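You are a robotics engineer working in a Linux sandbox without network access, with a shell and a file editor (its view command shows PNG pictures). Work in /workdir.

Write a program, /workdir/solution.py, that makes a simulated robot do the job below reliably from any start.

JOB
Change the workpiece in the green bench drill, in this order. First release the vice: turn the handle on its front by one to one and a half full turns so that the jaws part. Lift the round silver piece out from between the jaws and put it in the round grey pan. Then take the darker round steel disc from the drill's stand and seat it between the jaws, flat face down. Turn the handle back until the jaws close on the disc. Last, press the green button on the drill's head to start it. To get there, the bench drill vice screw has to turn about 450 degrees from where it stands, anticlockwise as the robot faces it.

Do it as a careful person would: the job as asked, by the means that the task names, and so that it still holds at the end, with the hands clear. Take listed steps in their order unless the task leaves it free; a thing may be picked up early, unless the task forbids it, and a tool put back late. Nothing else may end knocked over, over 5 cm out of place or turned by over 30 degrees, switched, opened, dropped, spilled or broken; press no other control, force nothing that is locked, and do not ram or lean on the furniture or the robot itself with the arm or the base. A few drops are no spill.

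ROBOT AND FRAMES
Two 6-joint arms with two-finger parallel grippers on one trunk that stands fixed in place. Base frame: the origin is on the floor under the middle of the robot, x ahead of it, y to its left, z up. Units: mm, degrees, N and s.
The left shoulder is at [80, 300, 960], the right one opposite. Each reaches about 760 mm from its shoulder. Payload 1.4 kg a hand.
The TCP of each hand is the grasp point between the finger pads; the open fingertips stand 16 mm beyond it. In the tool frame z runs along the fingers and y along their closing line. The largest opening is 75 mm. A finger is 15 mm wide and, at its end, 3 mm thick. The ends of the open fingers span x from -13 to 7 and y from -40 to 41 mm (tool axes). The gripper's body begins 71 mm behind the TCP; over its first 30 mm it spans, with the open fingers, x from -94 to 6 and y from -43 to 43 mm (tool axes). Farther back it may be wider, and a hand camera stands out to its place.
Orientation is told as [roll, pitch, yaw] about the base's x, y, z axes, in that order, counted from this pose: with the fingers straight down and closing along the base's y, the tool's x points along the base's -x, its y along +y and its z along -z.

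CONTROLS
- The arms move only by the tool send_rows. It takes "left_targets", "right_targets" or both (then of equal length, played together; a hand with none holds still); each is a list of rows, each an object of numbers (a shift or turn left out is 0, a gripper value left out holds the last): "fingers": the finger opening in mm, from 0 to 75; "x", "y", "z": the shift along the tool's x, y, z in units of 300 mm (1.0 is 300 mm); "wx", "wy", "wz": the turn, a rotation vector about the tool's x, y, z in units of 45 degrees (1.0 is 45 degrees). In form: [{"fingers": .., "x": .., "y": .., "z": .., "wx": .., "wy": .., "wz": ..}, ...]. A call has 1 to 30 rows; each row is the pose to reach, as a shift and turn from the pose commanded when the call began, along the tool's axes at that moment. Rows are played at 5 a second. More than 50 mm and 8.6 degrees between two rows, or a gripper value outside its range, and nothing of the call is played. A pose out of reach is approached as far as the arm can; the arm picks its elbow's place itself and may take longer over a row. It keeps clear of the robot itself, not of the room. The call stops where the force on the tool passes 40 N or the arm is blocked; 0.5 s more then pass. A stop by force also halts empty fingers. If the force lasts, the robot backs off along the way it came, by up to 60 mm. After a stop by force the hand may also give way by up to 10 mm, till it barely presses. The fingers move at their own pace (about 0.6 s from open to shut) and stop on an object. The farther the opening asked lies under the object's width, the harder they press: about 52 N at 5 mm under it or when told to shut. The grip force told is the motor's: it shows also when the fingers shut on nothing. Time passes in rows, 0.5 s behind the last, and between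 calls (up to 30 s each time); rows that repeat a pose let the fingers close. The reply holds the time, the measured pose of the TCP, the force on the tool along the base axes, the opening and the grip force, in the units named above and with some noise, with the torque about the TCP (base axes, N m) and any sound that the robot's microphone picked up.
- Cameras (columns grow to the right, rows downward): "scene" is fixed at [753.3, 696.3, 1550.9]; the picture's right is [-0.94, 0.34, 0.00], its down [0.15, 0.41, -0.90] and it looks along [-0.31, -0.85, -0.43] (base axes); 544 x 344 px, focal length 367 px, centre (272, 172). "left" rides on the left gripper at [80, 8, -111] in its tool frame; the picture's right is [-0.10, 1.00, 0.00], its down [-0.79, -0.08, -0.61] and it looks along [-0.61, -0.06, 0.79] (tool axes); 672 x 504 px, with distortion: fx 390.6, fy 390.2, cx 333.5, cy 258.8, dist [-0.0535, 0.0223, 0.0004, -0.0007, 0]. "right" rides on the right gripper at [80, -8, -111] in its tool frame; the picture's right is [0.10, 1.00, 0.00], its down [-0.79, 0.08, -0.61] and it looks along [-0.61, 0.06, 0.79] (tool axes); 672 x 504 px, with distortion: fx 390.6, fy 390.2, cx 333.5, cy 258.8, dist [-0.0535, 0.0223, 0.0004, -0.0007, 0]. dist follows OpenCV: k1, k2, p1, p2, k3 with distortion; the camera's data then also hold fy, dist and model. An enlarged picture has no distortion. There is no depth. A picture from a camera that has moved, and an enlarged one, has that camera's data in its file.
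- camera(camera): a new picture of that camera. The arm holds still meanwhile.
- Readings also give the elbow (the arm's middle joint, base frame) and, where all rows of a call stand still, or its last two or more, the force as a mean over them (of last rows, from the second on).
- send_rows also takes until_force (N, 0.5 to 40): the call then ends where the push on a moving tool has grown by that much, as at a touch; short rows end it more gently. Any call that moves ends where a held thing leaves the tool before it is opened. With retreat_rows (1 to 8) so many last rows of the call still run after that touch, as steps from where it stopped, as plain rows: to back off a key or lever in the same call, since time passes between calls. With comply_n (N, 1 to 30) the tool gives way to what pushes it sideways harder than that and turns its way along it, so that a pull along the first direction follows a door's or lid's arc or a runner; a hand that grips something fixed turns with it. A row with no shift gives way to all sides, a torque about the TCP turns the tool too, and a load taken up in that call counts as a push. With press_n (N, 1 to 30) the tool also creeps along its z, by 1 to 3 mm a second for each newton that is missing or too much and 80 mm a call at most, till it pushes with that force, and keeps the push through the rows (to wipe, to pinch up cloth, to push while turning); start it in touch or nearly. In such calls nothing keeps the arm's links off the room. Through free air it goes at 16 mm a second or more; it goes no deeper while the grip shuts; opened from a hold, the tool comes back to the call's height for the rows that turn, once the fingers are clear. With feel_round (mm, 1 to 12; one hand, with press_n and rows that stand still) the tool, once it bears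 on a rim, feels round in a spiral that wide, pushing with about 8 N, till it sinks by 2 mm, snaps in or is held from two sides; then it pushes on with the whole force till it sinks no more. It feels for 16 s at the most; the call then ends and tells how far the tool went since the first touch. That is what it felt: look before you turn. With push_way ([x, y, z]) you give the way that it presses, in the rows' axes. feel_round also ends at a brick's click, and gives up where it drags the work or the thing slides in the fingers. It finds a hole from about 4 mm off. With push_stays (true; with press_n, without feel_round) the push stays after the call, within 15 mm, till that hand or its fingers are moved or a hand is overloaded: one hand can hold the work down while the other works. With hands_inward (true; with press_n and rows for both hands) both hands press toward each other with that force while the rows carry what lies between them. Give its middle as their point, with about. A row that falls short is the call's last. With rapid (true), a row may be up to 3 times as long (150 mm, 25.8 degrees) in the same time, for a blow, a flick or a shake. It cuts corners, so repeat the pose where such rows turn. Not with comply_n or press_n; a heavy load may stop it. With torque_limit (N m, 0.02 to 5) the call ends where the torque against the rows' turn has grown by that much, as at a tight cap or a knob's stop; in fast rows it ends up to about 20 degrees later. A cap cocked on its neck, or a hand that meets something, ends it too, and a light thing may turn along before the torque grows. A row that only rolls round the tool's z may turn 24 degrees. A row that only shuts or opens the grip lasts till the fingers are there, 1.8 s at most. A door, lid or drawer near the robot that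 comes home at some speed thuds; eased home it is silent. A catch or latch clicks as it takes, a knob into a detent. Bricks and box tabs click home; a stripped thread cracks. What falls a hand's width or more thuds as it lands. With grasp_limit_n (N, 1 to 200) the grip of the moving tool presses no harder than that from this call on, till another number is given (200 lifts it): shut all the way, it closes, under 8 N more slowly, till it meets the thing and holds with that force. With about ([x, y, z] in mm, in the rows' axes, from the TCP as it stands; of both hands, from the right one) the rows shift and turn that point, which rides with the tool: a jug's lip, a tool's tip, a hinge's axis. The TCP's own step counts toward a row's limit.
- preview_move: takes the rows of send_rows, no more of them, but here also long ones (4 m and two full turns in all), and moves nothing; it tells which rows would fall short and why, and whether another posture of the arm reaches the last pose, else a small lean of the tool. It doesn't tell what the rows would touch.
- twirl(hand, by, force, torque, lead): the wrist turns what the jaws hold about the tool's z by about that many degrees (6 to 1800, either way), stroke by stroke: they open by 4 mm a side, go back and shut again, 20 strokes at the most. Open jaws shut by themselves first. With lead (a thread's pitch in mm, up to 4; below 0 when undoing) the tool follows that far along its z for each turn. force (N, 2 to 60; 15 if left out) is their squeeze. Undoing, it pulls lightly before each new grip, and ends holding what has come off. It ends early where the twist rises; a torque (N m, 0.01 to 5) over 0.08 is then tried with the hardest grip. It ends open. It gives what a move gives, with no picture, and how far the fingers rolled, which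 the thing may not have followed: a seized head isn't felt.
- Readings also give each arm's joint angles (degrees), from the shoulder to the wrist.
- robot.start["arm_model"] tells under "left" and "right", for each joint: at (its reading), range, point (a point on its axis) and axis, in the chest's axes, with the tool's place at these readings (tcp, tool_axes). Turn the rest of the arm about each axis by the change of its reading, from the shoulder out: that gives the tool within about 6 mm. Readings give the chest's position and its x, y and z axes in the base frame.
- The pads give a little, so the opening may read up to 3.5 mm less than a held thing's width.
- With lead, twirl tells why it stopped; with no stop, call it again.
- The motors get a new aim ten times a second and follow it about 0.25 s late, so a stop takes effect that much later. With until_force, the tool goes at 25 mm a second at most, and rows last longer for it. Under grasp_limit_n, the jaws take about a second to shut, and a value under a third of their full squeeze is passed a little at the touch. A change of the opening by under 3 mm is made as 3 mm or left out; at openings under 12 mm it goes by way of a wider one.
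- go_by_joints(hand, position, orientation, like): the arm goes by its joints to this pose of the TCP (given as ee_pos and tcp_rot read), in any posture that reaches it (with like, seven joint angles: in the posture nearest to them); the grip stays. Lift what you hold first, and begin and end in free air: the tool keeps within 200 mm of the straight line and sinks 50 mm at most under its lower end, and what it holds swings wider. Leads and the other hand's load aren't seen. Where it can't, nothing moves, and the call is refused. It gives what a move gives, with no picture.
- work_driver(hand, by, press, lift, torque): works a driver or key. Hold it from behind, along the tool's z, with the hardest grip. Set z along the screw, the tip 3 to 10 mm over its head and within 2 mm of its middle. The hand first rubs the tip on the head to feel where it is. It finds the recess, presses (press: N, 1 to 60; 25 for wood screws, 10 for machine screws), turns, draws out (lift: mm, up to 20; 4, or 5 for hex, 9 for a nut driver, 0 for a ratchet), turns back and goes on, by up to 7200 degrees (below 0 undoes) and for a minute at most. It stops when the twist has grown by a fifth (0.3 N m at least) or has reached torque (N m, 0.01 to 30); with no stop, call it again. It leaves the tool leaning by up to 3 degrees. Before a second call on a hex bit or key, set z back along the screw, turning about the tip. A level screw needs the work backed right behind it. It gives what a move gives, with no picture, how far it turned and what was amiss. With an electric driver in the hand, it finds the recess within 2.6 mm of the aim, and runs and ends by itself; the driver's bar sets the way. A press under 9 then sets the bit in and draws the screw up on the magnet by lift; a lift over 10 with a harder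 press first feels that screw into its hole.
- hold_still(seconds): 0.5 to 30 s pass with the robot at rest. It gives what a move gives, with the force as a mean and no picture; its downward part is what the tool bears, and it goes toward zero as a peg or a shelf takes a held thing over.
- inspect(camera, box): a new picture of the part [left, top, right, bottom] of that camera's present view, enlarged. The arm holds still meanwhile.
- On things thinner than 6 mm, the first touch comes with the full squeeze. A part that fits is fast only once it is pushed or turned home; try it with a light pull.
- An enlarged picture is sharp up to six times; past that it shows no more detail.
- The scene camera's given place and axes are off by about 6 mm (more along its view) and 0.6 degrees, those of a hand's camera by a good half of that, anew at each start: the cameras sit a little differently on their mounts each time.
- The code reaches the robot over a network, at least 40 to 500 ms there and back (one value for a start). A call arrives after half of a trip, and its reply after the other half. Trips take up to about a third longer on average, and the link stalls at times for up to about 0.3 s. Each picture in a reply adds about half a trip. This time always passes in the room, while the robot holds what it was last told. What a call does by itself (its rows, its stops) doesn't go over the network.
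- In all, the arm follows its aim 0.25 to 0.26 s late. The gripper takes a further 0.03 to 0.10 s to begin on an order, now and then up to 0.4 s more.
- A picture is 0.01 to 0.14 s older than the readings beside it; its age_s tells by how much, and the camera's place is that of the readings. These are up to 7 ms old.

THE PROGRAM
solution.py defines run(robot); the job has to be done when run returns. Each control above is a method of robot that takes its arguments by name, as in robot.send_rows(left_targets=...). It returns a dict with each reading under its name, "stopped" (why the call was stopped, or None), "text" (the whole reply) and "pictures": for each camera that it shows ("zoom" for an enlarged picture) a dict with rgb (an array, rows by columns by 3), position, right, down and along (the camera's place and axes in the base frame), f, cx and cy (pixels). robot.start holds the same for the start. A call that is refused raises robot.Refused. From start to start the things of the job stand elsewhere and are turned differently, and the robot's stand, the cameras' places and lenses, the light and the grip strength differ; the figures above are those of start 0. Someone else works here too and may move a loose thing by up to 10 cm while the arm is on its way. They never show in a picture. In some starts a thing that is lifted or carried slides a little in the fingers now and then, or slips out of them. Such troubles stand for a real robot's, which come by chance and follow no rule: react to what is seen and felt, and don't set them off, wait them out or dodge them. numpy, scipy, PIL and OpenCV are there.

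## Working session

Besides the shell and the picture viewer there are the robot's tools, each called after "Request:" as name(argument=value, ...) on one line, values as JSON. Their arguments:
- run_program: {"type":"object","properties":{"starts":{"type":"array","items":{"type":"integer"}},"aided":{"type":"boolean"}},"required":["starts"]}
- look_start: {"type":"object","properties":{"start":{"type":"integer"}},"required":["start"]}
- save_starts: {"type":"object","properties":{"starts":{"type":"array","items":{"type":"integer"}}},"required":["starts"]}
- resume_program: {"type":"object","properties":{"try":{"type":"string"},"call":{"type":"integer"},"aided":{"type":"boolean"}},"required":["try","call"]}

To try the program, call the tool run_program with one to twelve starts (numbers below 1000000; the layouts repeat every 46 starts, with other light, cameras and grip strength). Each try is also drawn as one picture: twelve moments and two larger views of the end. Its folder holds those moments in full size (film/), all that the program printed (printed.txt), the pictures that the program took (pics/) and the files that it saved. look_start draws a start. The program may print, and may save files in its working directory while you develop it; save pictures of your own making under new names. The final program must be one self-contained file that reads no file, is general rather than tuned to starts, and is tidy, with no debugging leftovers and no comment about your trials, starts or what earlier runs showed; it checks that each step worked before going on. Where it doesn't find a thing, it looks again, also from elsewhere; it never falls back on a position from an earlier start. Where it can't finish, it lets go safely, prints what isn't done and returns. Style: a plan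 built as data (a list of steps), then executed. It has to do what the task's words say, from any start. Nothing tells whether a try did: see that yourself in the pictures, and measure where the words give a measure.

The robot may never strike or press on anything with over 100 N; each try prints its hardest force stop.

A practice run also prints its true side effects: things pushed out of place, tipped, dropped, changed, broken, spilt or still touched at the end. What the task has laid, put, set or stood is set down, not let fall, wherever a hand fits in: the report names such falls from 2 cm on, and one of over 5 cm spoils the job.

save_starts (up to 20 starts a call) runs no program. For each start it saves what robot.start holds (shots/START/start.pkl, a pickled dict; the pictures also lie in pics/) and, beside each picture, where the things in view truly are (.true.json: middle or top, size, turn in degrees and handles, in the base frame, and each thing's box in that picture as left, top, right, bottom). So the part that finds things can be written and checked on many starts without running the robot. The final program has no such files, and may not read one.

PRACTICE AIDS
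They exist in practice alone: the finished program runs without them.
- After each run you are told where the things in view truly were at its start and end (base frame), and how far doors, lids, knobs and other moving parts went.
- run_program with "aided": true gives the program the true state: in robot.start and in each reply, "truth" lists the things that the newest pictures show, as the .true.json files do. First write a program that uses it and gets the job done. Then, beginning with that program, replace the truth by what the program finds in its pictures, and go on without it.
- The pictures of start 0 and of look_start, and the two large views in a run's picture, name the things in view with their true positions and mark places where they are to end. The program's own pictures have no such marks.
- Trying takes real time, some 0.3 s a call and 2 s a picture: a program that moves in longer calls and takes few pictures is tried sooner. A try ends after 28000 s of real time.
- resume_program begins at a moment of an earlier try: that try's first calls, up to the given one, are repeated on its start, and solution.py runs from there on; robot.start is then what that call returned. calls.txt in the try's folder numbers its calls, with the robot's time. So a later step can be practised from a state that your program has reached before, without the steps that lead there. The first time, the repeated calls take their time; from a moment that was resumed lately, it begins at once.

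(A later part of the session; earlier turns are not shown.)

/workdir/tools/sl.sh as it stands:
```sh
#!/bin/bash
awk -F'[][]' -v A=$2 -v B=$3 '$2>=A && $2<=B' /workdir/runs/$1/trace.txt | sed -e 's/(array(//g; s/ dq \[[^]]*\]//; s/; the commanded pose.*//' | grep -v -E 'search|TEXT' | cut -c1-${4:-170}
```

```bash
cd /workdir && tools/sl.sh 024_start97 60 198 190; ls runs/024_start97
```

```text
[60]   follow 1 miss [ 2.  -0.4  1. ] F [-0.8  0.4 -1.8]
[61]   follow 1 miss [ 0.4 -1.   0.3] F [2.4 0.5 1.5]
[61] settle [ 1.3 -1.   1. ]
[62] fingers 0.0 -> 18.6 tool [-262.4   31.5  921.6] F [1.4 1.  1.1]
[63]   follow 5 miss [ 0.5 -0.3  0.6] F [ 3.5 -1.2 -0.7] crank 444.0 444.2
[64]   follow 5 miss [ 0.2 -0.3  0.4] F [ 2.8 -1.8  2.1] crank 468.89 469.0
[65]   follow 1 miss [ 0.1  0.1 -0.1] F [ 1.6 -1.3  2.1] crank 468.97 469.0
[66] fingers 42.0 -> 41.7 tool [-262.7   33.7  891.8] F [ 1.7 -0.9  2.1]
[67]   follow 6 miss [-1.9 -0.   0.4] F [ 4.9 -0.  -3.5]
[68] look#10 left sup 0.39 364 nudge [ 0.  -0.7  0.5 -0.1 -0.2 -0.1] tool [-321.3   44.   910.2]
[68] crank 469.47 true 469.0 None
[68] PRINT done: release the vice
[68] choose right [25.7 31.9 61.5 42.1 92.2  4.8]
[69]   follow 13 miss [-2.5 -0.8  0.4] F [-0.8 -1.3 -0.3]
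[70]   follow 11 miss [-0.7 -1.7  0.6] F [-1.6 -2.6 -0.6]
[71] look#11 right sup 0.46 606 nudge [ 1.5  0.1  0.3 -0.1 -0.1 -0.1] tool [-109.2  -78.8 1028.6]
[71] located silver piece [ -3.4  -0.3 910. ] None true [ -2.2,  -0.5, 910. ]), 0)
[71] choose right ndarray tuple
[72] fingers 58.0 -> 57.9 tool [-108.3  -77.7 1030.2] F [-3.5 -3.9 -2.9]
[73]   follow 11 miss [-0.7 -0.4  1. ] F [0.8 0.5 1.7]
[74] look#12 right sup 0.42 471 nudge [-2.1  0.7 -2.   0.3  0.1 -0.1] tool [ -6.1 -72.7 974.1]
[74] settle [-2.7  1.4  1.4]
[75]   follow 7 miss [-0.4  0.8  0.3] F [ 3.3  1.8 -0.1]
[76] look#13 right sup 0.34 490 nudge [ 1.7 -0.1  2.7 -0.1  0.2 -0.1] tool [ -1.7  -6.8 967.5]
[76] settle [ 1.7 -1.7 -1.2]
[77]   follow 3 miss [ 0.5 -1.2  0.1] F [ 0.3 -0.9  1.5]
[77] settle [ 0.4 -1.2  0.1]
[78]   follow 4 miss [0.8 1.2 7.6] F [-2.3 -2.5  2. ]
[79] fingers 0.0 -> 38.7 tool [ -1.9  -4.6 938.9] F [-5.2 -3.7  1.4]
[80]   follow 11 miss [ 1.2  0.9 -6.1] F [-0.7 -0.7 -3.3] 38.7 [ -2.5,   0.5, 936. ]), 1) believed [ -2.7  -0.4 938.7]
[81]   follow 1 miss [-0.8 -0.5  5.8] F [14.1  7.5 -0. ] 38.7 [ -4.4,  -0.2, 947. ]), 0) believed [ -3.6  -1.  949.3]
[81] settle [-0.1 -0.   4.4]
[81] choose right [-121.    0.  928.] tuple
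[82]   follow 6 miss [ 0.7 -0.2 -3.1] F [ 7.9  4.4 -2. ] 38.7 [-120.5,    0.1,  945. ]), 0) believed [-120.5   -0.2  946.2]
[83]   follow 1 miss [ 0.5 -0.4  1.9] F [-1.5 -2.3  1.9] 38.7 [-120.5,    0.1,  940. ]), 1) believed [-120.3   -0.3  940.9]
[84] look#14 right sup 0.46 252 nudge [ 0.6 -1.8 -1.6  0.2 -0.3  0.2] tool [-120.8   -4.9  970.4]
[84] in hand 0.53 79 [1.3 0.  0.  0.  2.1 0. ]
[85]   follow 2 miss [-0.7 -0.7 -2.8] F [4.2 3.  0.4] 38.7 [-123.1,    1.3,  929. ]), 2) believed [-121.8   -0.8  932.2]
[85] settle [-0.7 -0.7 -2.8]
[86]   follow 2 miss [0.4 0.6 5.3] F [-0.3  0.1  1.3] 38.7 [-122.1,    1.6,  928. ]), 2) believed [-121.1    0.   930.4]
[87]   follow 2 miss [ 1.8  1.2 10.3] F [1.3 0.5 2.6] 38.7 [-121.5,    2.9,  928. ]), 3) believed [-119.4    1.   930.5]
[88] fingers 58.0 -> 57.9 tool [-120.7   -3.9  959.2] F [-1.4 -1.   1.2]
[89]   follow 9 miss [1.  1.5 0.6] F [ 3.5  2.6 -0.9]
[89] choose right [ 17.2  11.6 104.8  40.7  68.5 -37.9]
[90]   follow 9 miss [0.3 0.8 1.2] F [4.9 3.3 0.9]
[91] look#15 right sup 0.4 436 nudge [ 0.7 -0.2  1.7 -0.1  0.3  0.1] tool [-207.6 -207.9  932.1]
[91] located pan [-180.6 -108.7  770. ] None true [-180.8, -109.1,  770. ]), 0)
[91] choose right [ 17.7  21.8  71.2  50.8  59.7 -32.1]
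[92]   follow 5 miss [ 1.  -0.8 -0.1] F [-7.9 -5.  -5.9]
[93] look#16 right sup 0.44 592 nudge [-1.1  0.9 -0.3 -0.  -0.1 -0. ] tool [-155.4 -127.5 1045.3]
[93] located silver piece [-121.3    3.3  928. ] None true [-121.5,    2.9,  928. ]), 0)
[93] choose right ndarray tuple
[94]   follow 6 miss [ 0.7  0.5 -0. ] F [-5.6 -7.9 -4.8]
[95] look#17 right sup 0.47 604 nudge [-0.1  1.6 -0.7 -0.  -0.1  0.2] tool [-157.3  -32.4 1003.4]
[95] settle [ 1.9  1.  -1.9]
[96]   follow 7 miss [-1.9 -0.5  0.9] F [-6.2 -8.  -2.6]
[97] look#18 right sup 0.41 607 nudge [-1.8  0.3 -0.3  0.1 -0.2  0.1] tool [-129.6    1.1  960.6]
[98]   follow 1 miss [2.  0.2 1.4] F [ -9.6 -11.   -4.7]
[98] settle [1.3 0.5 1.5]
[99]   follow 2 miss [-0.2 -1.1 -2.4] F [ 7.8 11.8  2.8]
[99] settle [-0.2 -1.1 -2.4]
[100] fingers 0.0 -> 39.0 tool [-127.    -0.6  946.1] F [2.7 4.8 0.1]
[101]   follow 5 miss [-1.8  0.2  0.6] F [-6.4 -9.9 -4.1] 39.0 [-121.5,    2.9,  948. ]), 1) believed [-123.5    4.2  947.8]
[101] settle [-1.9  0.1  0.5]
[101] choose right [-180.6 -108.7  774. ] tuple
[102]   follow 10 miss [3.4 2.7 2.4] F [ 3.6  2.8 -2.4] 38.7 [-296.3,  -49. ,  927. ]), 3) believed [-300.1  -49.2  950.2]
[103]   follow 6 miss [2.9 2.7 0. ] F [0.8 0.5 2.4] 38.7 [-296.6,  -48.1,  807. ]), 3) believed [-300.6  -49.3  830.1]
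[104]   follow 7 miss [1.9 6.1 4. ] F [ 1.2  2.6 -1.7] 38.7 [-219.6, -145.6,  805. ]), 71) believed [-211.8 -135.4  834.1]
[105] look#19 right sup 0.47 141 nudge [ 0.5 -0.8  0.   0.  -0.1 -0.4] tool [-215.5 -140.5  852.9]
[105] in hand 0.13 63 [ 0.3  0.   0.4  0.1  0.3 -0.1]
[105] PRINT setback: the pan is not seen where it was
[106] choose right [ 34.    6.6 111.3  33.4  95.4  13.2]
[107]   follow 5 miss [ 3.4 -0.3  1.5] F [ 0.9 -0.5 -4.2] 38.7 [-270.4, -175.8,  887. ]), 83) believed [-261.8 -165.9  913.1]
[108] look#20 right sup 0.41 186 nudge [ 1.3 -0.4  1.6 -0.1  0.2 -0.1] tool [-263.8 -169.5  932.7]
[108] evidence 1 0.21 [-176.7 -140.5  770. ] None
[108] evidence 1 0.01 [-288.3  140.6  770. ] None
[108] choose right [ 22.8  11.8 112.7  26.8  79.9 -14.2]
[109]   follow 5 miss [0.9 1.  0. ] F [-0.2  1.1  1.5] 38.7 [-222. , -197.6,  855. ]), 83) believed [-216.1 -187.8  880.8]
[110] look#21 right sup 0.42 184 nudge [-0.3 -1.5  0.8 -0.1 -0.2  0.1] tool [-218.2 -189.7  901.3]
[110] evidence 2 0.29 [-176.7 -140.5  770. ] None
[110] evidence 2 -0.15 [-288.3  140.6  770. ] None
[110] evidence 2 0.29 [-176.7 -140.5  770. ] None
[110] evidence 2 0.29 [-176.7 -140.5  770. ] None
[110] choose right [ 21.9  32.2  77.9  61.7  75.5 -56.2]
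[111]   follow 11 miss [-0.1  0.6  0.3] F [-8.8 -5.1 -3. ] 38.7 [-177.5, -194.1,  870. ]), 99) believed [-180.4 -182.7  894.7]
[112] look#22 right sup 0.45 312 nudge [ 1.5  0.1 -3.  -0.2  0.1  0.4] tool [-179.6 -178.   911.4]
[112] evidence 3 0.51 [-175.1 -139.1  770. ] None
[112] evidence 3 -0.3 [-288.3  140.6  770. ] None
[112] evidence 3 0.51 [-175.1 -139.1  770. ] None
[112] evidence 3 0.51 [-175.1 -139.1  770. ] None
[112] evidence 3 0.51 [-175.1 -139.1  770. ] None
[112] evidence 3 0.51 [-175.1 -139.1  770. ] None
[112] located pan [-175.1 -139.1  770. ] None true [-175.2, -139. ,  770. ]), 0)
[112] choose right [-175.1 -139.1  774. ] tuple
[113]   follow 7 miss [ 1.3 -0.6 -0. ] F [-5.6 -0.3 -0.9] 38.7 [-151.4, -225. ,  863. ]), 71) believed [-154.4 -210.8  892.9]
[114]   follow 2 miss [ 3.1  0.8 -0.6] F [1.4 0.3 1.1] 38.7 [-148.5, -224. ,  829. ]), 71) believed [-152.7 -209.4  859.1]
[115] look#23 right sup 0.44 355 nudge [ 0.7 -0.   0.2  0.2  0.1  0.3] tool [-150.3 -215.6  877.4]
[115] in hand 0.19 68 [ 8.4 -0.2  9.1 -0.1  0.5  0.1]
[116]   follow 1 miss [-1.9 -0.7 -4. ] F [ 5.5  1.  -1.3] 38.7 [-153.2, -225.7,  825. ]), 71) believed [-156.9 -209.4  855.7]
[116] settle [-0.9 -1.  -4.1]
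[117]   follow 9 miss [-0.2  0.4  4.2] F [-3.6 -3.3 -0.2] 38.7 [-170.1, -153.1,  794. ]), 71) believed [-175.2 -136.8  825.3]
[118] look#24 right sup 0.4 314 nudge [ 0.5 -0.9  2.7 -0.7  0.2 -0.3] tool [-171.9 -145.6  842.9]
[118] in hand 0.18 69 [ 8.2 -0.5  9.2  0.1  0.8 -0. ]
[119]   follow 10 miss [ 1.8  4.8 14. ] F [0.7 0.5 4.8] 38.7 [-170.6, -145.9,  769. ]), 82) believed [-173.2 -132.1  795.2]
[120]   follow 1 miss [1.6 5.1 7.3] F [-1.9 -0.7  4.3] 38.7 [-170.3, -143.6,  768. ]), 89) believed [-173.2 -130.8  791.8]
[121]   follow 1 miss [1.7 3.5 5.8] F [-4. -1.  7.] 38.7 [-170.7, -142.7,  768. ]), 90) believed [-172.7 -131.2  790.9]
[122]   follow 1 miss [1.9 2.9 5.5] F [-1.2 -0.5  9.7] 38.7 [-170.7, -142.7,  768. ]), 90) believed [-172.4 -131.9  790.3]
[123]   follow 1 miss [1.9 2.9 5.4] F [-0.8 -1.1 10.4] 38.7 [-170.7, -142.7,  768. ]), 90) believed [-172.3 -132.2  789.9]
[124]   follow 1 miss [1.1 3.7 5.3] F [ 0.3 -0.5 11.9] 38.7 [-170.7, -142.7,  768. ]), 90) believed [-173.  -131.5  789.7]
[125]   follow 1 miss [1.8 2.6 5.2] F [ 1.1 -0.1 13.8] 38.7 [-170.7, -142.7,  768. ]), 90) believed [-172.6 -132.3  789.5]
[126]   follow 1 miss [1.1 3.2 5. ] F [-0.9 -0.9 15.1] 38.7 [-170.7, -142.7,  768. ]), 90) believed [-173.2 -132.   789.2]
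[127]   follow 1 miss [1.  3.8 5.2] F [ 1.3 -0.3 16.8] 38.7 [-170.7, -142.7,  768. ]), 90) believed [-173.4 -131.3  789.3]
[128]   follow 1 miss [1.9 2.5 4.7] F [ 0.1 -0.5 18.8] 38.7 [-170.7, -142.7,  768. ]), 90) believed [-172.7 -132.3  788.9]
[129]   follow 1 miss [0.  1.8 3.7] F [ 5.   3.2 -4.4] 38.7 [-170.7, -142.7,  769. ]), 90) believed [-172.7 -130.3  792.7]
[129] PRINT setback: something is in the way of the right hand
[131]   follow 13 miss [-0.5  0.6  5.5] F [ 5.9  1.1 -3.7] 38.7 [-154. , -220.7,  841. ]), 92) believed [-156.2 -207.6  865.3]
[131] choose right [  7.9  20.5  92.4  56.7  59.  -68.4]
[132]   follow 4 miss [0.5 0.6 3.9] F [ 2.7  0.5 -1.9] 38.7 [-167.1, -252.1,  892. ]), 104) believed [-167.7 -238.3  915.5]
[133] look#25 right sup 0.42 466 nudge [-0.6 -0.  -0.1  0.2  0.1  0. ] tool [-167.8 -240.9  935.1]
[133] located pan [-175.1 -138.1  770. ] None true [-175.2, -139. ,  770. ]), 0)
[133] choose right [-175.1 -138.1  774. ] tuple
[134]   follow 4 miss [-0.2 -0.1  3.9] F [3.4 1.1 0.4] 38.7 [-131.5, -256.1,  893. ]), 93) believed [-132.8 -243.3  916.9]
[135]   follow 5 miss [0.7 0.2 3.2] F [ 0.3 -1.2  2.5] 38.7 [-129.6, -255.5,  809. ]), 93) believed [-131.8 -243.   833.3]
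[136]   follow 4 miss [-0.1  0.8  3.9] F [ 8.   2.2 -1.7] 38.7 [-159.4, -197.1,  810. ]), 92) believed [-162.7 -182.3  834. ]
[137] look#26 right sup 0.41 318 nudge [ 0.2  0.8  0.3  0.  -0.1 -0. ] tool [-161.1 -188.8  851. ]
[137] in hand 0.13 65 [ 9.2  0.2  9.9 -0.   0.8  0. ]
[137] settle [ 0.7 -1.4  2.9]
[138]   follow 5 miss [-0.1 -0.7  0.3] F [-3.7 -2.6 -0.7] 38.7 [-173., -151.,  798.]), 93) believed [-175.9 -136.9  821.3]
[139] look#27 right sup 0.35 294 nudge [-0.1  0.   0.1 -0.1  0.1 -0. ] tool [-174.3 -143.3  839. ]
[139] in hand 0.13 65 [ 6.2 -0.5  6.8 -0.   0.6  0. ]
[140]   follow 10 miss [ 1.6  4.1 10.1] F [-0.6 -1.   3.7] 38.7 [-170.9, -144.9,  768. ]), 92) believed [-174.1 -131.8  791.2]
[141]   follow 1 miss [1.3 3.3 7.3] F [-0.6 -1.4  9.8] 38.7 [-170.9, -144.9,  768. ]), 92) believed [-174.2 -131.9  790.7]
[142]   follow 1 miss [2.4 1.3 5.6] F [-5.7 -3.4  9. ] 38.7 [-170.9, -144.9,  769. ]), 91) believed [-172.9 -133.1  790.3]
[143]   follow 1 miss [0.5 3.1 5.4] F [-3.  -4.  10.3] 38.7 [-170.9, -144.9,  769. ]), 91) believed [-174.3 -131.8  789.9]
[144]   follow 1 miss [1.4 2.3 5.2] F [-2.2 -2.7 12. ] 38.7 [-170.9, -144.9,  769. ]), 91) believed [-173.8 -132.2  789.6]
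[145]   follow 1 miss [1.1 2.3 5.1] F [-2.3 -3.2 12.6] 38.7 [-170.9, -144.9,  769. ]), 91) believed [-174.1 -132.3  789.4]
[146]   follow 1 miss [1.2 2.1 5.1] F [-5.6 -5.9 15.6] 38.7 [-170.9, -144.9,  769. ]), 91) believed [-174.  -132.5  789.3]
[147]   follow 1 miss [1.2 2.1 5. ] F [-0.5 -2.8 17. ] 38.7 [-170.9, -144.9,  769. ]), 91) believed [-174.  -132.5  789.2]
[148]   follow 1 miss [1.2 2.  4.9] F [-3.  -4.  19.7] 38.7 [-170.9, -144.9,  769. ]), 91) believed [-174.  -132.7  789. ]
[149]   follow 1 miss [1.  2.2 4.4] F [-4.5 -5.5 19.6] 38.7 [-170.9, -144.9,  769. ]), 91) believed [-174.1 -132.5  788.5]
[150]   follow 1 miss [0.4 1.7 3.5] F [-0.4 -0.1 -1.9] 38.7 [-170.9, -144.9,  769. ]), 91) believed [-173.8 -130.6  792.1]
[150] PRINT setback: something is in the way of the right hand
[152]   follow 9 miss [-0.5 -1.4 -0.8] F [ 6.4  3.8 -2.9] 38.7 [-162.3, -195. ,  806. ]), 93) believed [-164.  -183.   829.2]
[152] choose right [ 18.7  28.4  74.2  70.   74.4 -59.5]
[153]   follow 7 miss [ 0.8 -1.5  1. ] F [-4.1 -5.1 -5.6] 38.7 [-173. , -221.2,  913. ]), 116) believed [-173.3 -210.1  935.3]
[154] look#28 right sup 0.41 418 nudge [-1.7  0.2  0.6  0.   0.1 -0.3] tool [-175.5 -207.9  955.2]
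[154] located pan [-175.5 -140.3  770. ] None true [-175.2, -139. ,  770. ]), 0)
[154] choose right [-175.5 -140.3  774. ] tuple
[155]   follow 8 miss [ 0.8 -0.4  0.5] F [1.7 0.9 0. ] 38.7 [-175.5, -290.2,  911. ]), 87) believed [-174.4 -277.6  935.8]
[156]   follow 6 miss [0.3 0.2 0. ] F [-2.7 -0.3  1.1] 38.7 [-174.9, -289. ,  803. ]), 83) believed [-174.9 -276.9  830.1]
[157]   follow 5 miss [ 1.1 -0.3  1. ] F [-2.4 -2.6 -1.6] 38.7 [-174.2, -200.4,  804. ]), 83) believed [-174.1 -187.2  831.1]
[158] look#29 right sup 0.39 363 nudge [ 0.6 -1.3 -0.4  0.  -0.1  0.2] tool [-174.  -193.2  850. ]
[158] in hand 0.15 66 [ 7.  -0.3  7.7  0.   0.9  0. ]
[158] settle [1.2 0.  1.9]
[159]   follow 5 miss [-0.8  1.3  0.4] F [-6.5 -5.8 -0.9] 38.7 [-176.4, -153.3,  794. ]), 84) believed [-176.4 -139.   821.4]
[160] look#30 right sup 0.33 279 nudge [ 0.4  0.2 -0.2 -0.  -0.   0.1] tool [-176.1 -145.1  838.3]
[160] in hand 0.16 63 [7.2 0.  7.8 0.  0.5 0. ]
[161]   follow 10 miss [ 2.6  5.7 11.5] F [-0.2 -0.8  4.4] 38.7 [-173.1, -147.8,  768. ]), 90) believed [-172.7 -134.3  792.6]
[162]   follow 1 miss [4.1 3.  8.1] F [-2.6 -2.2  6.7] 38.7 [-172.1, -147.5,  768. ]), 90) believed [-170.9 -135.8  791.9]
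[163]   follow 1 miss [2.8 5.2 6.4] F [-1.9 -2.4  9.6] 38.7 [-171.5, -146.2,  768. ]), 90) believed [-170.9 -133.1  791.6]
[164]   follow 1 miss [3.8 3.  6.3] F [-2.  -0.4 11.2] 38.7 [-171.5, -146.2,  768. ]), 90) believed [-169.9 -134.3  791.3]
[165]   follow 1 miss [2.8 4.  6.2] F [-0.3 -1.  12.8] 38.7 [-171.5, -146.2,  768. ]), 90) believed [-170.6 -133.8  791.1]
[166]   follow 1 miss [3.1 3.6 6. ] F [ 0.2 -2.  14.4] 38.7 [-170.6, -145.9,  768. ]), 90) believed [-170.6 -134.   790.8]
[167]   follow 1 miss [2.6 3.8 5.7] F [-1.4 -2.5 14.7] 38.7 [-170.6, -145.9,  768. ]), 90) believed [-171.1 -133.8  790.4]
[168]   follow 1 miss [2.7 3.7 5.5] F [-2.8 -3.1 16.8] 38.7 [-170.6, -145.9,  768. ]), 90) believed [-171.2 -133.8  790. ]
[169]   follow 1 miss [2.7 3.5 5.3] F [ 0.  -3.3 18.4] 38.7 [-170.6, -145.9,  768. ]), 90) believed [-171.2 -134.   789.7]
[170]   follow 1 miss [2.7 3.2 5.1] F [-1.3 -1.7 19.8] 38.7 [-170.6, -145.9,  768. ]), 90) believed [-171.2 -134.5  789.4]
[171]   follow 1 miss [1.1 1.1 3.7] F [-5.8 -2.8 -0.5] 38.7 [-171.5, -146.2,  768. ]), 90) believed [-170.  -133.1  793.1]
[171] PRINT setback: something is in the way of the right hand
[173]   follow 9 miss [-1.4  1.2 -1.1] F [ 3.3  2.6 -2.7] 38.7 [-178. , -198.6,  804. ]), 94) believed [-176.7 -186.1  828.8]
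[173] choose right [ 18.1  28.1  74.9  69.7  74.4 -60.1]
[174]   follow 7 miss [-0.3 -2.4  0.1] F [-1.8 -1.1 -1.8] 38.7 [-173.1, -226.6,  913. ]), 120) believed [-174.3 -215.1  934.5]
[175] look#31 right sup 0.4 401 nudge [-1.4 -0.4  0.7  0.1  0.2 -0.1] tool [-175.6 -212.9  954.1]
[175] located pan [-175.8 -139.9  770. ] None true [-175.2, -139. ,  770. ]), 0)
[175] choose right [-175.8 -139.9  774. ] tuple
[176]   follow 10 miss [-0.5 -0.6  0.7] F [6.9 1.6 0.6] 38.7 [-192.3, -287.9,  911. ]), 91) believed [-188.2 -275.8  936.6]
[177]   follow 6 miss [-0.8  0.1 -0.9] F [0.5 0.7 0.4] 38.7 [-192.7, -286.9,  804. ]), 91) believed [-188.7 -275.2  829.1]
[178]   follow 5 miss [-0.   0.5  1.6] F [-5.  -4.5 -1.3] 38.7 [-191., -198.,  806.]), 91) believed [-187.8 -184.7  831.6]
[179] look#32 right sup 0.36 260 nudge [-0.4  0.3 -0.4 -0.3 -0.  -0.1] tool [-189.  -190.   849.3]
[179] in hand 0.17 62 [-2.1  0.1 -2.4 -0.  -0.6  0. ]
[180]   follow 1 miss [ 0.2  0.1 -1.7] F [-3.2 -2.7 -1.5] 38.7 [-189.2, -194.1,  805. ]), 91) believed [-186.8 -180.4  829.1]
[180] settle [-0.1 -1.2 -0.9]
[181]   follow 5 miss [-2.5 -1.1 -0.2] F [-3.1 -4.3 -0.4] 38.7 [-180. , -149.3,  796. ]), 91) believed [-177.  -134.9  820.8]
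[182] look#33 right sup 0.36 265 nudge [ 0.5 -0.2 -0.4  0.1  0.1  0.1] tool [-178.2 -140.8  839.2]
[182] in hand 0.3 59 [-4.6 -2.  -4.3 -0.1 -0.9  0.1]
[183]   follow 12 miss [ 7.   7.2 17.1] F [-3.6 -3.5  7.6] 38.7 [-172.7, -140.2,  768. ]), 90) believed [-167.1 -126.2  798.5]
[184]   follow 1 miss [ 6.9  6.9 12.8] F [-4.1 -3.8 11.1] 38.7 [-171.1, -138.6,  768. ]), 90) believed [-166.1 -125.1  798. ]
[185]   follow 1 miss [ 5.5  5.1 10. ] F [-6.1 -5.7 13.2] 38.7 [-171.1, -138.6,  768. ]), 90) believed [-166.  -125.4  797.5]
[186]   follow 1 miss [5.2 5.4 9.8] F [-3.6 -4.5 14.6] 38.7 [-171.1, -138.6,  768. ]), 90) believed [-166.3 -125.2  797.1]
[187]   follow 1 miss [6.4 6.7 9.3] F [-5.7 -4.7 16.9] 38.7 [-169.9, -136. ,  768. ]), 90) believed [-165.1 -123.7  796.5]
[188]   follow 1 miss [6.  5.9 9.3] F [-2.9 -3.7 20.1] 38.7 [-169.9, -136. ,  768. ]), 90) believed [-165.1 -124.   796.1]
[189]   follow 1 miss [5.8 5.8 9.1] F [-4.1 -4.3 21. ] 38.7 [-169.9, -136. ,  768. ]), 90) believed [-165.3 -124.2  795.8]
[190]   follow 1 miss [ 6.1 10.4  6.8] F [-2.1 -2.5 18.7] 39.0 [-168.2, -129. ,  768. ]), 107) believed [-165.  -119.4  793.5]
[191]   follow 1 miss [5.5 7.5 5.7] F [ 0.6 -0.  18.1] 38.7 [-167.3, -128.7,  768. ]), 110) believed [-165.5 -120.7  791.3]
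[192]   follow 1 miss [6.5 6.4 6.4] F [ 0.3  1.1 18.2] 38.7 [-167.3, -128.7,  768. ]), 110) believed [-164.7 -122.2  791.1]
[193]   follow 1 miss [3.6 5.5 6.6] F [-4.5 -3.1  2.6] 38.7 [-167.3, -128.7,  768. ]), 110) believed [-160.9 -116.4  798. ]
[193] PRINT setback: something is in the way of the right hand
[195]   follow 9 miss [-0.4 -1.6  0.1] F [ 2.6  1.7 -1.9] 38.7 [-191.2, -191.7,  808. ]), 116) believed [-184.8 -180.5  836.5]
[195] choose right [ 13.    9.5 107.7  41.2  66.2 -42. ]
[196]   follow 5 miss [-0.6 -0.2 -0.2] F [ 0.5  1.5 -4.7] 38.7 [-207.2, -241.1,  892. ]), 128) believed [-201.2 -230.2  917.3]
[197] look#34 right sup 0.4 445 nudge [-0.9 -0.6 -1.6  0.2 -0.3  0.1] tool [-205.6 -232.   930.6]
[197] located pan [-175.3 -137.4  770. ] None true [-175.2, -139. ,  770. ]), 0)
[197] PRINT setback: the silver piece cannot be put down
[198] choose right [ 20.8  23.5  81.8  62.9  78.4 -37.3]
calls.txt
film
film.png
log.pkl
looks.pkl
moves.pkl
pics
printed.txt
solution.py
trace.txt
```

```bash
cd /workdir && cat src/50_control.py src/60_bench.py
```

```text
# ---------------------------------------------------------------- moving and looking with one arm

DEAD_BAND = np.array([0.15, 0.7, 0.5, 0.45, 0.28, 0.25])    # degrees by which friction holds each joint back
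STIFFNESS = np.array([1400, 1400, 1400, 190, 190, 190])     # newton millimetres a degree
# An arm's errors: where the drill stands (6), what its joints read (6), how its hand sits on the wrist (6).
ARM_ERROR = np.array([13, 13, 2, 0.3, 0.3, 0.8] + [1.5] * 6 + [2, 2, 2, 1.2, 1.2, 1.2])
ARM_DRIFT = np.array([0] * 6 + [0.16] * 6 + [0.8, 0.8, 0.8, 0.1, 0.1, 0.1])
WIDE_OPEN = 75.0
FAST, LADEN, STEADY, GENTLE = (30, 6), (20, 4), (10, 3), (4, 1.5)   # millimetres and degrees a row


class Setback(Exception):
    """Something did not go as planned."""


class Arm:
    """An arm with its camera. Its poses are true ones in the drill's frame, as far as its looks have taught it."""

    def __init__(self, robot, name, random):
        self.robot, self.name, self.random = robot, name, random
        self.kinematics = Kinematics(robot.start, name)
        self.lead, self.bias, self.held, self.weight = np.zeros(6), np.zeros(6), None, 0.0
        self.read(robot.start)
        self.goal = self.aim = self.last_look = self.joints
        view = View(robot.start['pictures'][name])
        self.stated_mount = inverse(view.pose) @ self.kinematics.chain(self.joints)[0]
        fingers = hand_solids(self.opening)
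        fit = align([view], lambda values: [moved(fingers, nudge(values) @ self.stated_mount)],
                    lambda solid: solid.name == 'finger', [3, 3, 3.5, 0.3, 0.3, 0.3], None, (24, 16, 8, 4, 3))
        self.mount = nudge(fit.values) @ self.stated_mount
        self.camera = inverse(self.mount)[:3, 3]

    def start_from(self, drill):
        self.to_drill, self.calibrated = inverse(drill), False
        self.learn(np.zeros(len(ARM_ERROR)), np.diag(ARM_ERROR ** 2))

    def learn(self, errors, doubt):
        self.errors, self.doubt = errors, doubt
        self.frame, self.seat = nudge(errors[:6], HUB / (2, 1, 1)) @ self.to_drill, nudge(errors[12:])

    def read(self, reply):
        rotation = Rotation.from_euler('xyz', reply[self.name + '_tcp_rot'], degrees=True).as_matrix()
        self.joints = np.array(reply[self.name + '_joint angles'])[TURNING_JOINTS]
        self.refine(pose(rotation @ TOOL_DOWN, reply[self.name + '_ee_pos']))
        self.opening = reply[self.name + '_gripper_width']
        self.reply = reply

    def refine(self, stated_tool):
        joints = self.kinematics.solve(stated_tool, self.joints, spare=-10)
        self.joints = self.joints if joints is None else joints

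    def rebase(self, share=1.0):
        """In free air: go on from where the arm is, and take a share of its miss as a lasting one."""
        self.goal, self.bias = self.joints, self.bias + share * (self.goal - self.joints)

    def chain(self, joints):
        tool, points, axes = self.kinematics.chain(joints + self.errors[6:12])
        return self.frame @ tool @ self.seat, carry(self.frame, points), axes @ self.frame[:3, :3].T

    def tool(self):
        return self.chain(self.joints)[0]

    def force(self):
        return self.frame[:3, :3] @ self.reply[self.name + '_contact_force']

    def sag(self, joints, push=0.0):
        """Degrees by which each joint gives under the weight that the hand carries and the push that it gives."""
        tool, points, axes = self.chain(joints)
        return -np.cross(axes, tool[:3, 3] - points) @ (self.weight * Z + push) / STIFFNESS

    def solids(self):
        return arm_solids(self.chain(self.joints), self.opening, self.camera)

    def hand(self):
        """Spheres that cover the hand and what it holds, in the tool's frame."""
        load = [] if self.held is None else [[(*self.held.centre, 25)]]
        return np.concatenate([hand_spheres(self.opening, self.camera)] + load)

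    def spheres(self, joints, hand):
        """The arm's spheres in a posture, with those of the hand given in the tool's frame."""
        chain = self.chain(joints)
        return np.r_[np.c_[carry(chain[0], hand[:, :3]), hand[:, 3]], link_spheres(chain)]

    def postures(self, poses, spare=3.0):
        """A posture for each of the poses, with so many degrees to spare at every joint; None if one is out of reach."""
        kinematics, found = self.kinematics, []
        for target in poses:
            joints = kinematics.posture(inverse(self.frame) @ target @ inverse(self.seat))
            if joints is None:
                return None
            found.append(joints - self.errors[6:12])
            if (found[-1] < kinematics.low + spare).any() or (found[-1] > kinematics.high - spare).any():
                return None
        return found

    def leeway(self, joints):
        """Degrees to the nearest end of a joint's range, or millimetres to the full stretch if those are fewer."""
        stretch = ((joints[2] - self.kinematics.straight) / 7.2) ** 2
        return min(stretch, np.minimum(joints - self.kinematics.low, self.kinematics.high - joints).min())

    def send(self, rows, **options):
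        try:
            reply = self.robot.send_rows(**{self.name + '_targets': rows}, **options)
        except self.robot.Refused as refusal:
            raise Setback(f'a move was refused: {refusal}')
        self.read(reply)
        if reply['stopped']:
            self.goal, self.aim, self.lead, self.bias = self.joints, self.joints - self.sag(self.joints), np.zeros(6), np.zeros(6)
        return reply['stopped']

    def follow(self, postures, eagerness=3.0, push=0.0):
        """Go through the postures, one a row, leading each joint by its friction and its load."""
        aims = [self.kinematics.chain(self.aim)[0]]
        for posture in postures:
            self.lead = np.clip(self.lead + eagerness * (posture - self.goal), -DEAD_BAND, DEAD_BAND)
            self.goal, self.aim = posture, posture + self.lead + self.bias - self.sag(posture, push)
            aims += between(aims[-1], self.kinematics.chain(self.aim)[0], 45, 8)
        for first in range(1, len(aims), 30):
            steps = [inverse(aims[first - 1]) @ aim for aim in aims[first:first + 30]]
            rows = [np.r_[step[:3, 3] / 300, turn_vector(step[:3, :3]) / 45].tolist() for step in steps]
            stopped = self.send([dict(zip(('x', 'y', 'z', 'wx', 'wy', 'wz'), row)) for row in rows])
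            if stopped:
                raise Setback(f'the {self.name} arm was stopped: {stopped}')

    def sweep(self, way, pace):
        """Go straight, by the joints, from each posture of the way to the next."""
        postures, last = [], self.chain(way[0])[0]
        for start, end in zip(way, way[1:]):
            fine = np.linspace(start, end, int(np.abs(end - start).max() / 0.25) + 2)[1:]
            for number, posture in enumerate(fine, 1):
                tool = self.chain(posture)[0]
                if number == len(fine) or len(between(last, tool, *pace)) > 1:
                    postures.append(posture)
                    last = tool
        self.follow(postures)

    def trace(self, poses):
        """Go through the poses, one a row, or as near to them as the arm can stretch."""
        postures = [self.goal]
        for target in poses:
            postures.append(self.kinematics.solve(target, postures[-1], self.chain, 0.5, 12.0))
            if postures[-1] is None:
                raise Setback(f'the {self.name} arm cannot follow its way')
        self.follow(postures[1:])

    def glide(self, poses, pace):
        """Go straight from where the tool is aimed through each of the poses."""
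        corners = [self.chain(self.goal)[0]] + list(poses)
        self.trace([step for pair in zip(corners, corners[1:]) for step in between(*pair, *pace)])

    def slide(self, vector, pace=GENTLE):
        self.glide([shift(vector) @ self.chain(self.goal)[0]], pace)

    def settle(self, target, limits):
        """In free air: bring the tool to the target, within limits along the drill's axes."""
        weights, bias = 1 / np.r_[limits, 2.0, 2.0, 2.0], self.bias
        for attempt in range(9):
            tool, points, axes = self.chain(self.joints)
            miss = weights * np.r_[target[:3, 3] - tool[:3, 3], turn_vector(target[:3, :3] @ tool[:3, :3].T)]
            self.rebase()
            if np.abs(miss[:3]).max() < 1 + attempt // 6 and np.abs(miss[3:]).max() < 1.5 + attempt // 6:
                return
            jacobian = weights * np.c_[np.radians(np.cross(axes, tool[:3, 3] - points)), axes]
            step = np.linalg.solve(jacobian @ jacobian.T + 0.15 * np.eye(6), jacobian @ miss)
            self.follow([self.goal + step * (0.65 if attempt else 0.8)], 1.3)
        self.bias = bias
        self.follow([self.joints])
        raise Setback(f'something is in the way of the {self.name} hand')

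    def relax(self):
        """Stop pressing on whatever the hand touches."""
        self.sweep([self.goal, self.joints], STEADY)

    def fingers(self, opening):
        self.send([{'fingers': opening}])
        return self.opening

    def look(self, solids, blockers):
        """Take a picture, and learn the arm's errors from how the drill lies in it."""
        view = View(self.robot.camera(camera=self.name)['pictures'][self.name])
        self.refine(view.pose @ self.stated_mount)
        travel = min(1.0, 0.3 + np.abs(self.joints - self.last_look).max() / 30)
        errors, doubt, self.last_look = self.errors, self.doubt + np.diag(ARM_DRIFT ** 2) * travel, self.joints
        expected, columns = self.mount @ inverse(self.tool()), []
        for step in np.eye(len(errors)) * 0.01:
            self.learn(errors + step, doubt)
            change = self.mount @ inverse(self.tool()) @ inverse(expected)
            columns.append(np.r_[change[:3, 3], turn_vector(change[:3, :3])] / 0.01)
        jacobian = np.array(columns).T
        spread = jacobian @ doubt @ jacobian.T
        hand = moved(hand_solids(self.opening), self.mount) + moved(blockers, expected)
        load = [] if self.held is None else [self.held.moved(self.mount)]
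        fit = lock_on(view, moved(solids, expected), hand + load, is_matched, spread, self.random)
        self.learn(errors, doubt)
        sure = fit.support > 0.25 and fit.count > 80
        if sure:
            self.calibrated = True
            gain = doubt @ jacobian.T @ np.linalg.inv(spread)
            self.learn(errors + gain @ fit.values, doubt - gain @ (spread - fit.covariance) @ gain.T)
        return Sight(view, self.mount @ inverse(self.tool()), hand, sure)


# ---------------------------------------------------------------- what is known of the work

CRANK_PARTS = {solid.name for solid in CRANK}
STANDING, LYING = [None], list(range(0, 180, 20))
SKY = 1e5 * Z
# Loose things may be anywhere on the stand, so the arms travel above this layer.
CLUTTER = Solid('clutter', 'plain', block((-400, 400), (-235, 235), (730, 812))).moved(STAND_POSE)


def site_of(place):
    return {SEAT: 'jaws', DECK: 'deck', PAN_FLOOR: 'pan'}.get(place[2], 'stand')


class Bench:
    """The vice's state and the loose things' places (under their middles) and, if they lie, headings, in the drill's frame."""

    def __init__(self):
        self.crank = self.crank_at_start = None
        self.places, self.headings = {}, dict.fromkeys(TOPS)

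    def note(self, name, place, heading=None):
        self.places[name], self.headings[name] = place, heading

    def pose(self, name):
        return shift(self.places[name]) @ stance(name, self.headings[name])

    def turned(self):
        return 0.0 if self.crank_at_start is None else self.crank - self.crank_at_start

    def travel(self):
        return self.turned() * SCREW_LEAD / 360

    def gap(self):
        return FIXED_FACE - SLIDING_FACE + self.travel()

    def solids(self, without=()):
        solids = DRILL + SURROUNDINGS + moved(SLIDING_JAW, shift(-self.travel() * X))
        if self.crank is not None:
            solids += moved(CRANK, crank_pose(self.crank))
        for name in self.places:
            solids += moved(PAN if name == 'pan' else [PIECES[name]], self.pose(name))
        return [solid for solid in solids if solid.name not in without]

    def spots(self, site):
        """Where a piece may be stood at a site: [(drawback, place)]."""
        if site == 'jaws':
            return [(0, np.array([FIXED_FACE - self.gap() / 2, 0, SEAT]))]
        if site == 'deck':
            return [(drawback, np.array([x - self.travel(), 0, DECK])) for drawback, x in ((0, -116), (3, -141), (3, -95))]
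        middle = np.r_[self.places['pan'][:2], PAN_FLOOR]
        outward = unit((middle - HUB * (0.75, 0, 0)) * (1, 1, 0))
        return [(0, middle), (3, middle + 12 * outward)] + [(6, middle + 24 * turn(angle * Z) @ outward) for angle in (0, -45, 45)]

    def resting_places(self, name):
        """Every place where a thing could be standing."""
        stand = carry(STAND_POSE, grid(np.arange(-396, 200, 4), np.arange(-232, 236, 4), [STAND_TOP]))
        radius = TOPS[name].points[:, 0].max()
        places = [stand[(stand[:, 0] < -100 - radius) | (abs(stand[:, 1]) > 112 + radius)]]
        if name != 'pan':
            plate = grid(np.arange(-96, 130, 4), np.arange(-108, 110, 4), [BASE_TOP])
            places += [plate[np.hypot(plate[:, 0] + 40, plate[:, 1]) > 95],
                       grid(np.arange(-168, -70, 3) - self.travel(), np.arange(-42, 43, 3), [DECK]),
                       grid(np.arange(FIXED_FACE - self.gap() + 20, FIXED_FACE - 18.5, 2), np.arange(-42, 43, 2), [SEAT])]
            if 'pan' in self.places:
                middle, floor = self.places['pan'], grid(np.arange(-45, 46, 3), np.arange(-45, 46, 3), [PAN_FLOOR - STAND_TOP])
                places[0] = places[0][np.linalg.norm(places[0] - middle, axis=1) > 80]
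                places.append(middle + floor[np.hypot(floor[:, 0], floor[:, 1]) < 46])
            for other in set(PIECES) & set(self.places) - {name}:
                places = [part[np.linalg.norm(part - self.places[other], axis=1) > 36] for part in places]
        return np.concatenate(places)

    def hazards(self, places):
        """How badly a piece would fall from each of the places: worst onto an edge, or from high up into the pan."""
        solids = [solid for solid in self.solids() if solid.points[:, 2].min() < DECK]
        rays = (places[:, None] + lathe(-SKY, Z, [(0, 6), (0, 24), (0, 45)], 8)).reshape(-1, 3)
        drops = np.minimum(cast(solids, SKY, unit(rays))[1] - np.linalg.norm(rays, axis=1), STAND_TOP).reshape(len(places), -1)
        ragged = 0.2 + 0.2 * (np.ptp(drops, axis=1) > 6) + 0.3 * (np.ptp(drops[:, :16], axis=1) > 6)
        over_pan = np.linalg.norm((places - self.places.get('pan', np.inf))[:, :2], axis=1) < 70
        return np.minimum(drops.max(1) / 150, 1.3) * ragged + 0.5 * over_pan * (drops[:, 0] > 48)

    def search(self, sight, name, near=None, within=np.inf, kinds=None):
        """Finds of a thing in a sight, best first. The kinds are the headings to try, for standing and for lying."""
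        places, others = self.resting_places(name), self.solids(without={name})
        if near is not None:
            places = places[np.linalg.norm(places - near, axis=1) < within]
        kinds = kinds or [STANDING] + [LYING] * (name in PIECES)
        finds = [find for headings in kinds for find in sight.search(name, others, places, headings)
                 if find.heading is None or site_of(find.place) != 'jaws']
        return sorted(finds, key=lambda find: -find.merit)

    def check(self, sight, name, place, heading, within):
        """Seek a thing as it is thought to be: the find, and the share of it that the sight could show."""
        share = sight.face(figure(name, heading).moved(shift(place)), self.solids(without={name}))[1].mean()
        finds = self.search(sight, name, place, within, [[heading]]) if share > 0.25 else []
        return finds[0] if finds else Find(0.0, place, heading), share

    def measure_crank(self, sight, within):
        """Find the crank's angle within so many degrees of the one expected. Tells how well it was seen."""
        others, expected = self.solids(without=CRANK_PARTS), self.crank or 0.0
        angles, rest, field = expected + np.arange(-within, within + 1, 5.0), sight.scene(others), sight.view.edge_field(2)
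        scores = []
        for angle in angles:
            solids = moved(CRANK, sight.to_camera @ crank_pose(angle)) + rest
            outline = Outline(sight.view, solids, lambda solid: solid.name in CRANK_PARTS, 3)
            scores.append(outline.scores(sight.view, field, solids, [np.eye(4)])[0] if len(outline.owner) else 0.0)
        fits = [(angle, sight.fit(lambda values: moved(CRANK, shift(values[1:]) @ crank_pose(angle + values[0])), others, [5, 1, 1, 1]))
                for angle in angles[best_apart(angles[:, None], scores, 14, 3)]]
        angle, fit = max(fits, key=lambda entry: entry[1].support * entry[1].count ** 0.5)
        if fit.support > 0.25 and fit.count > 15:
            self.crank = angle + fit.values[0]
            return fit
        return None
```

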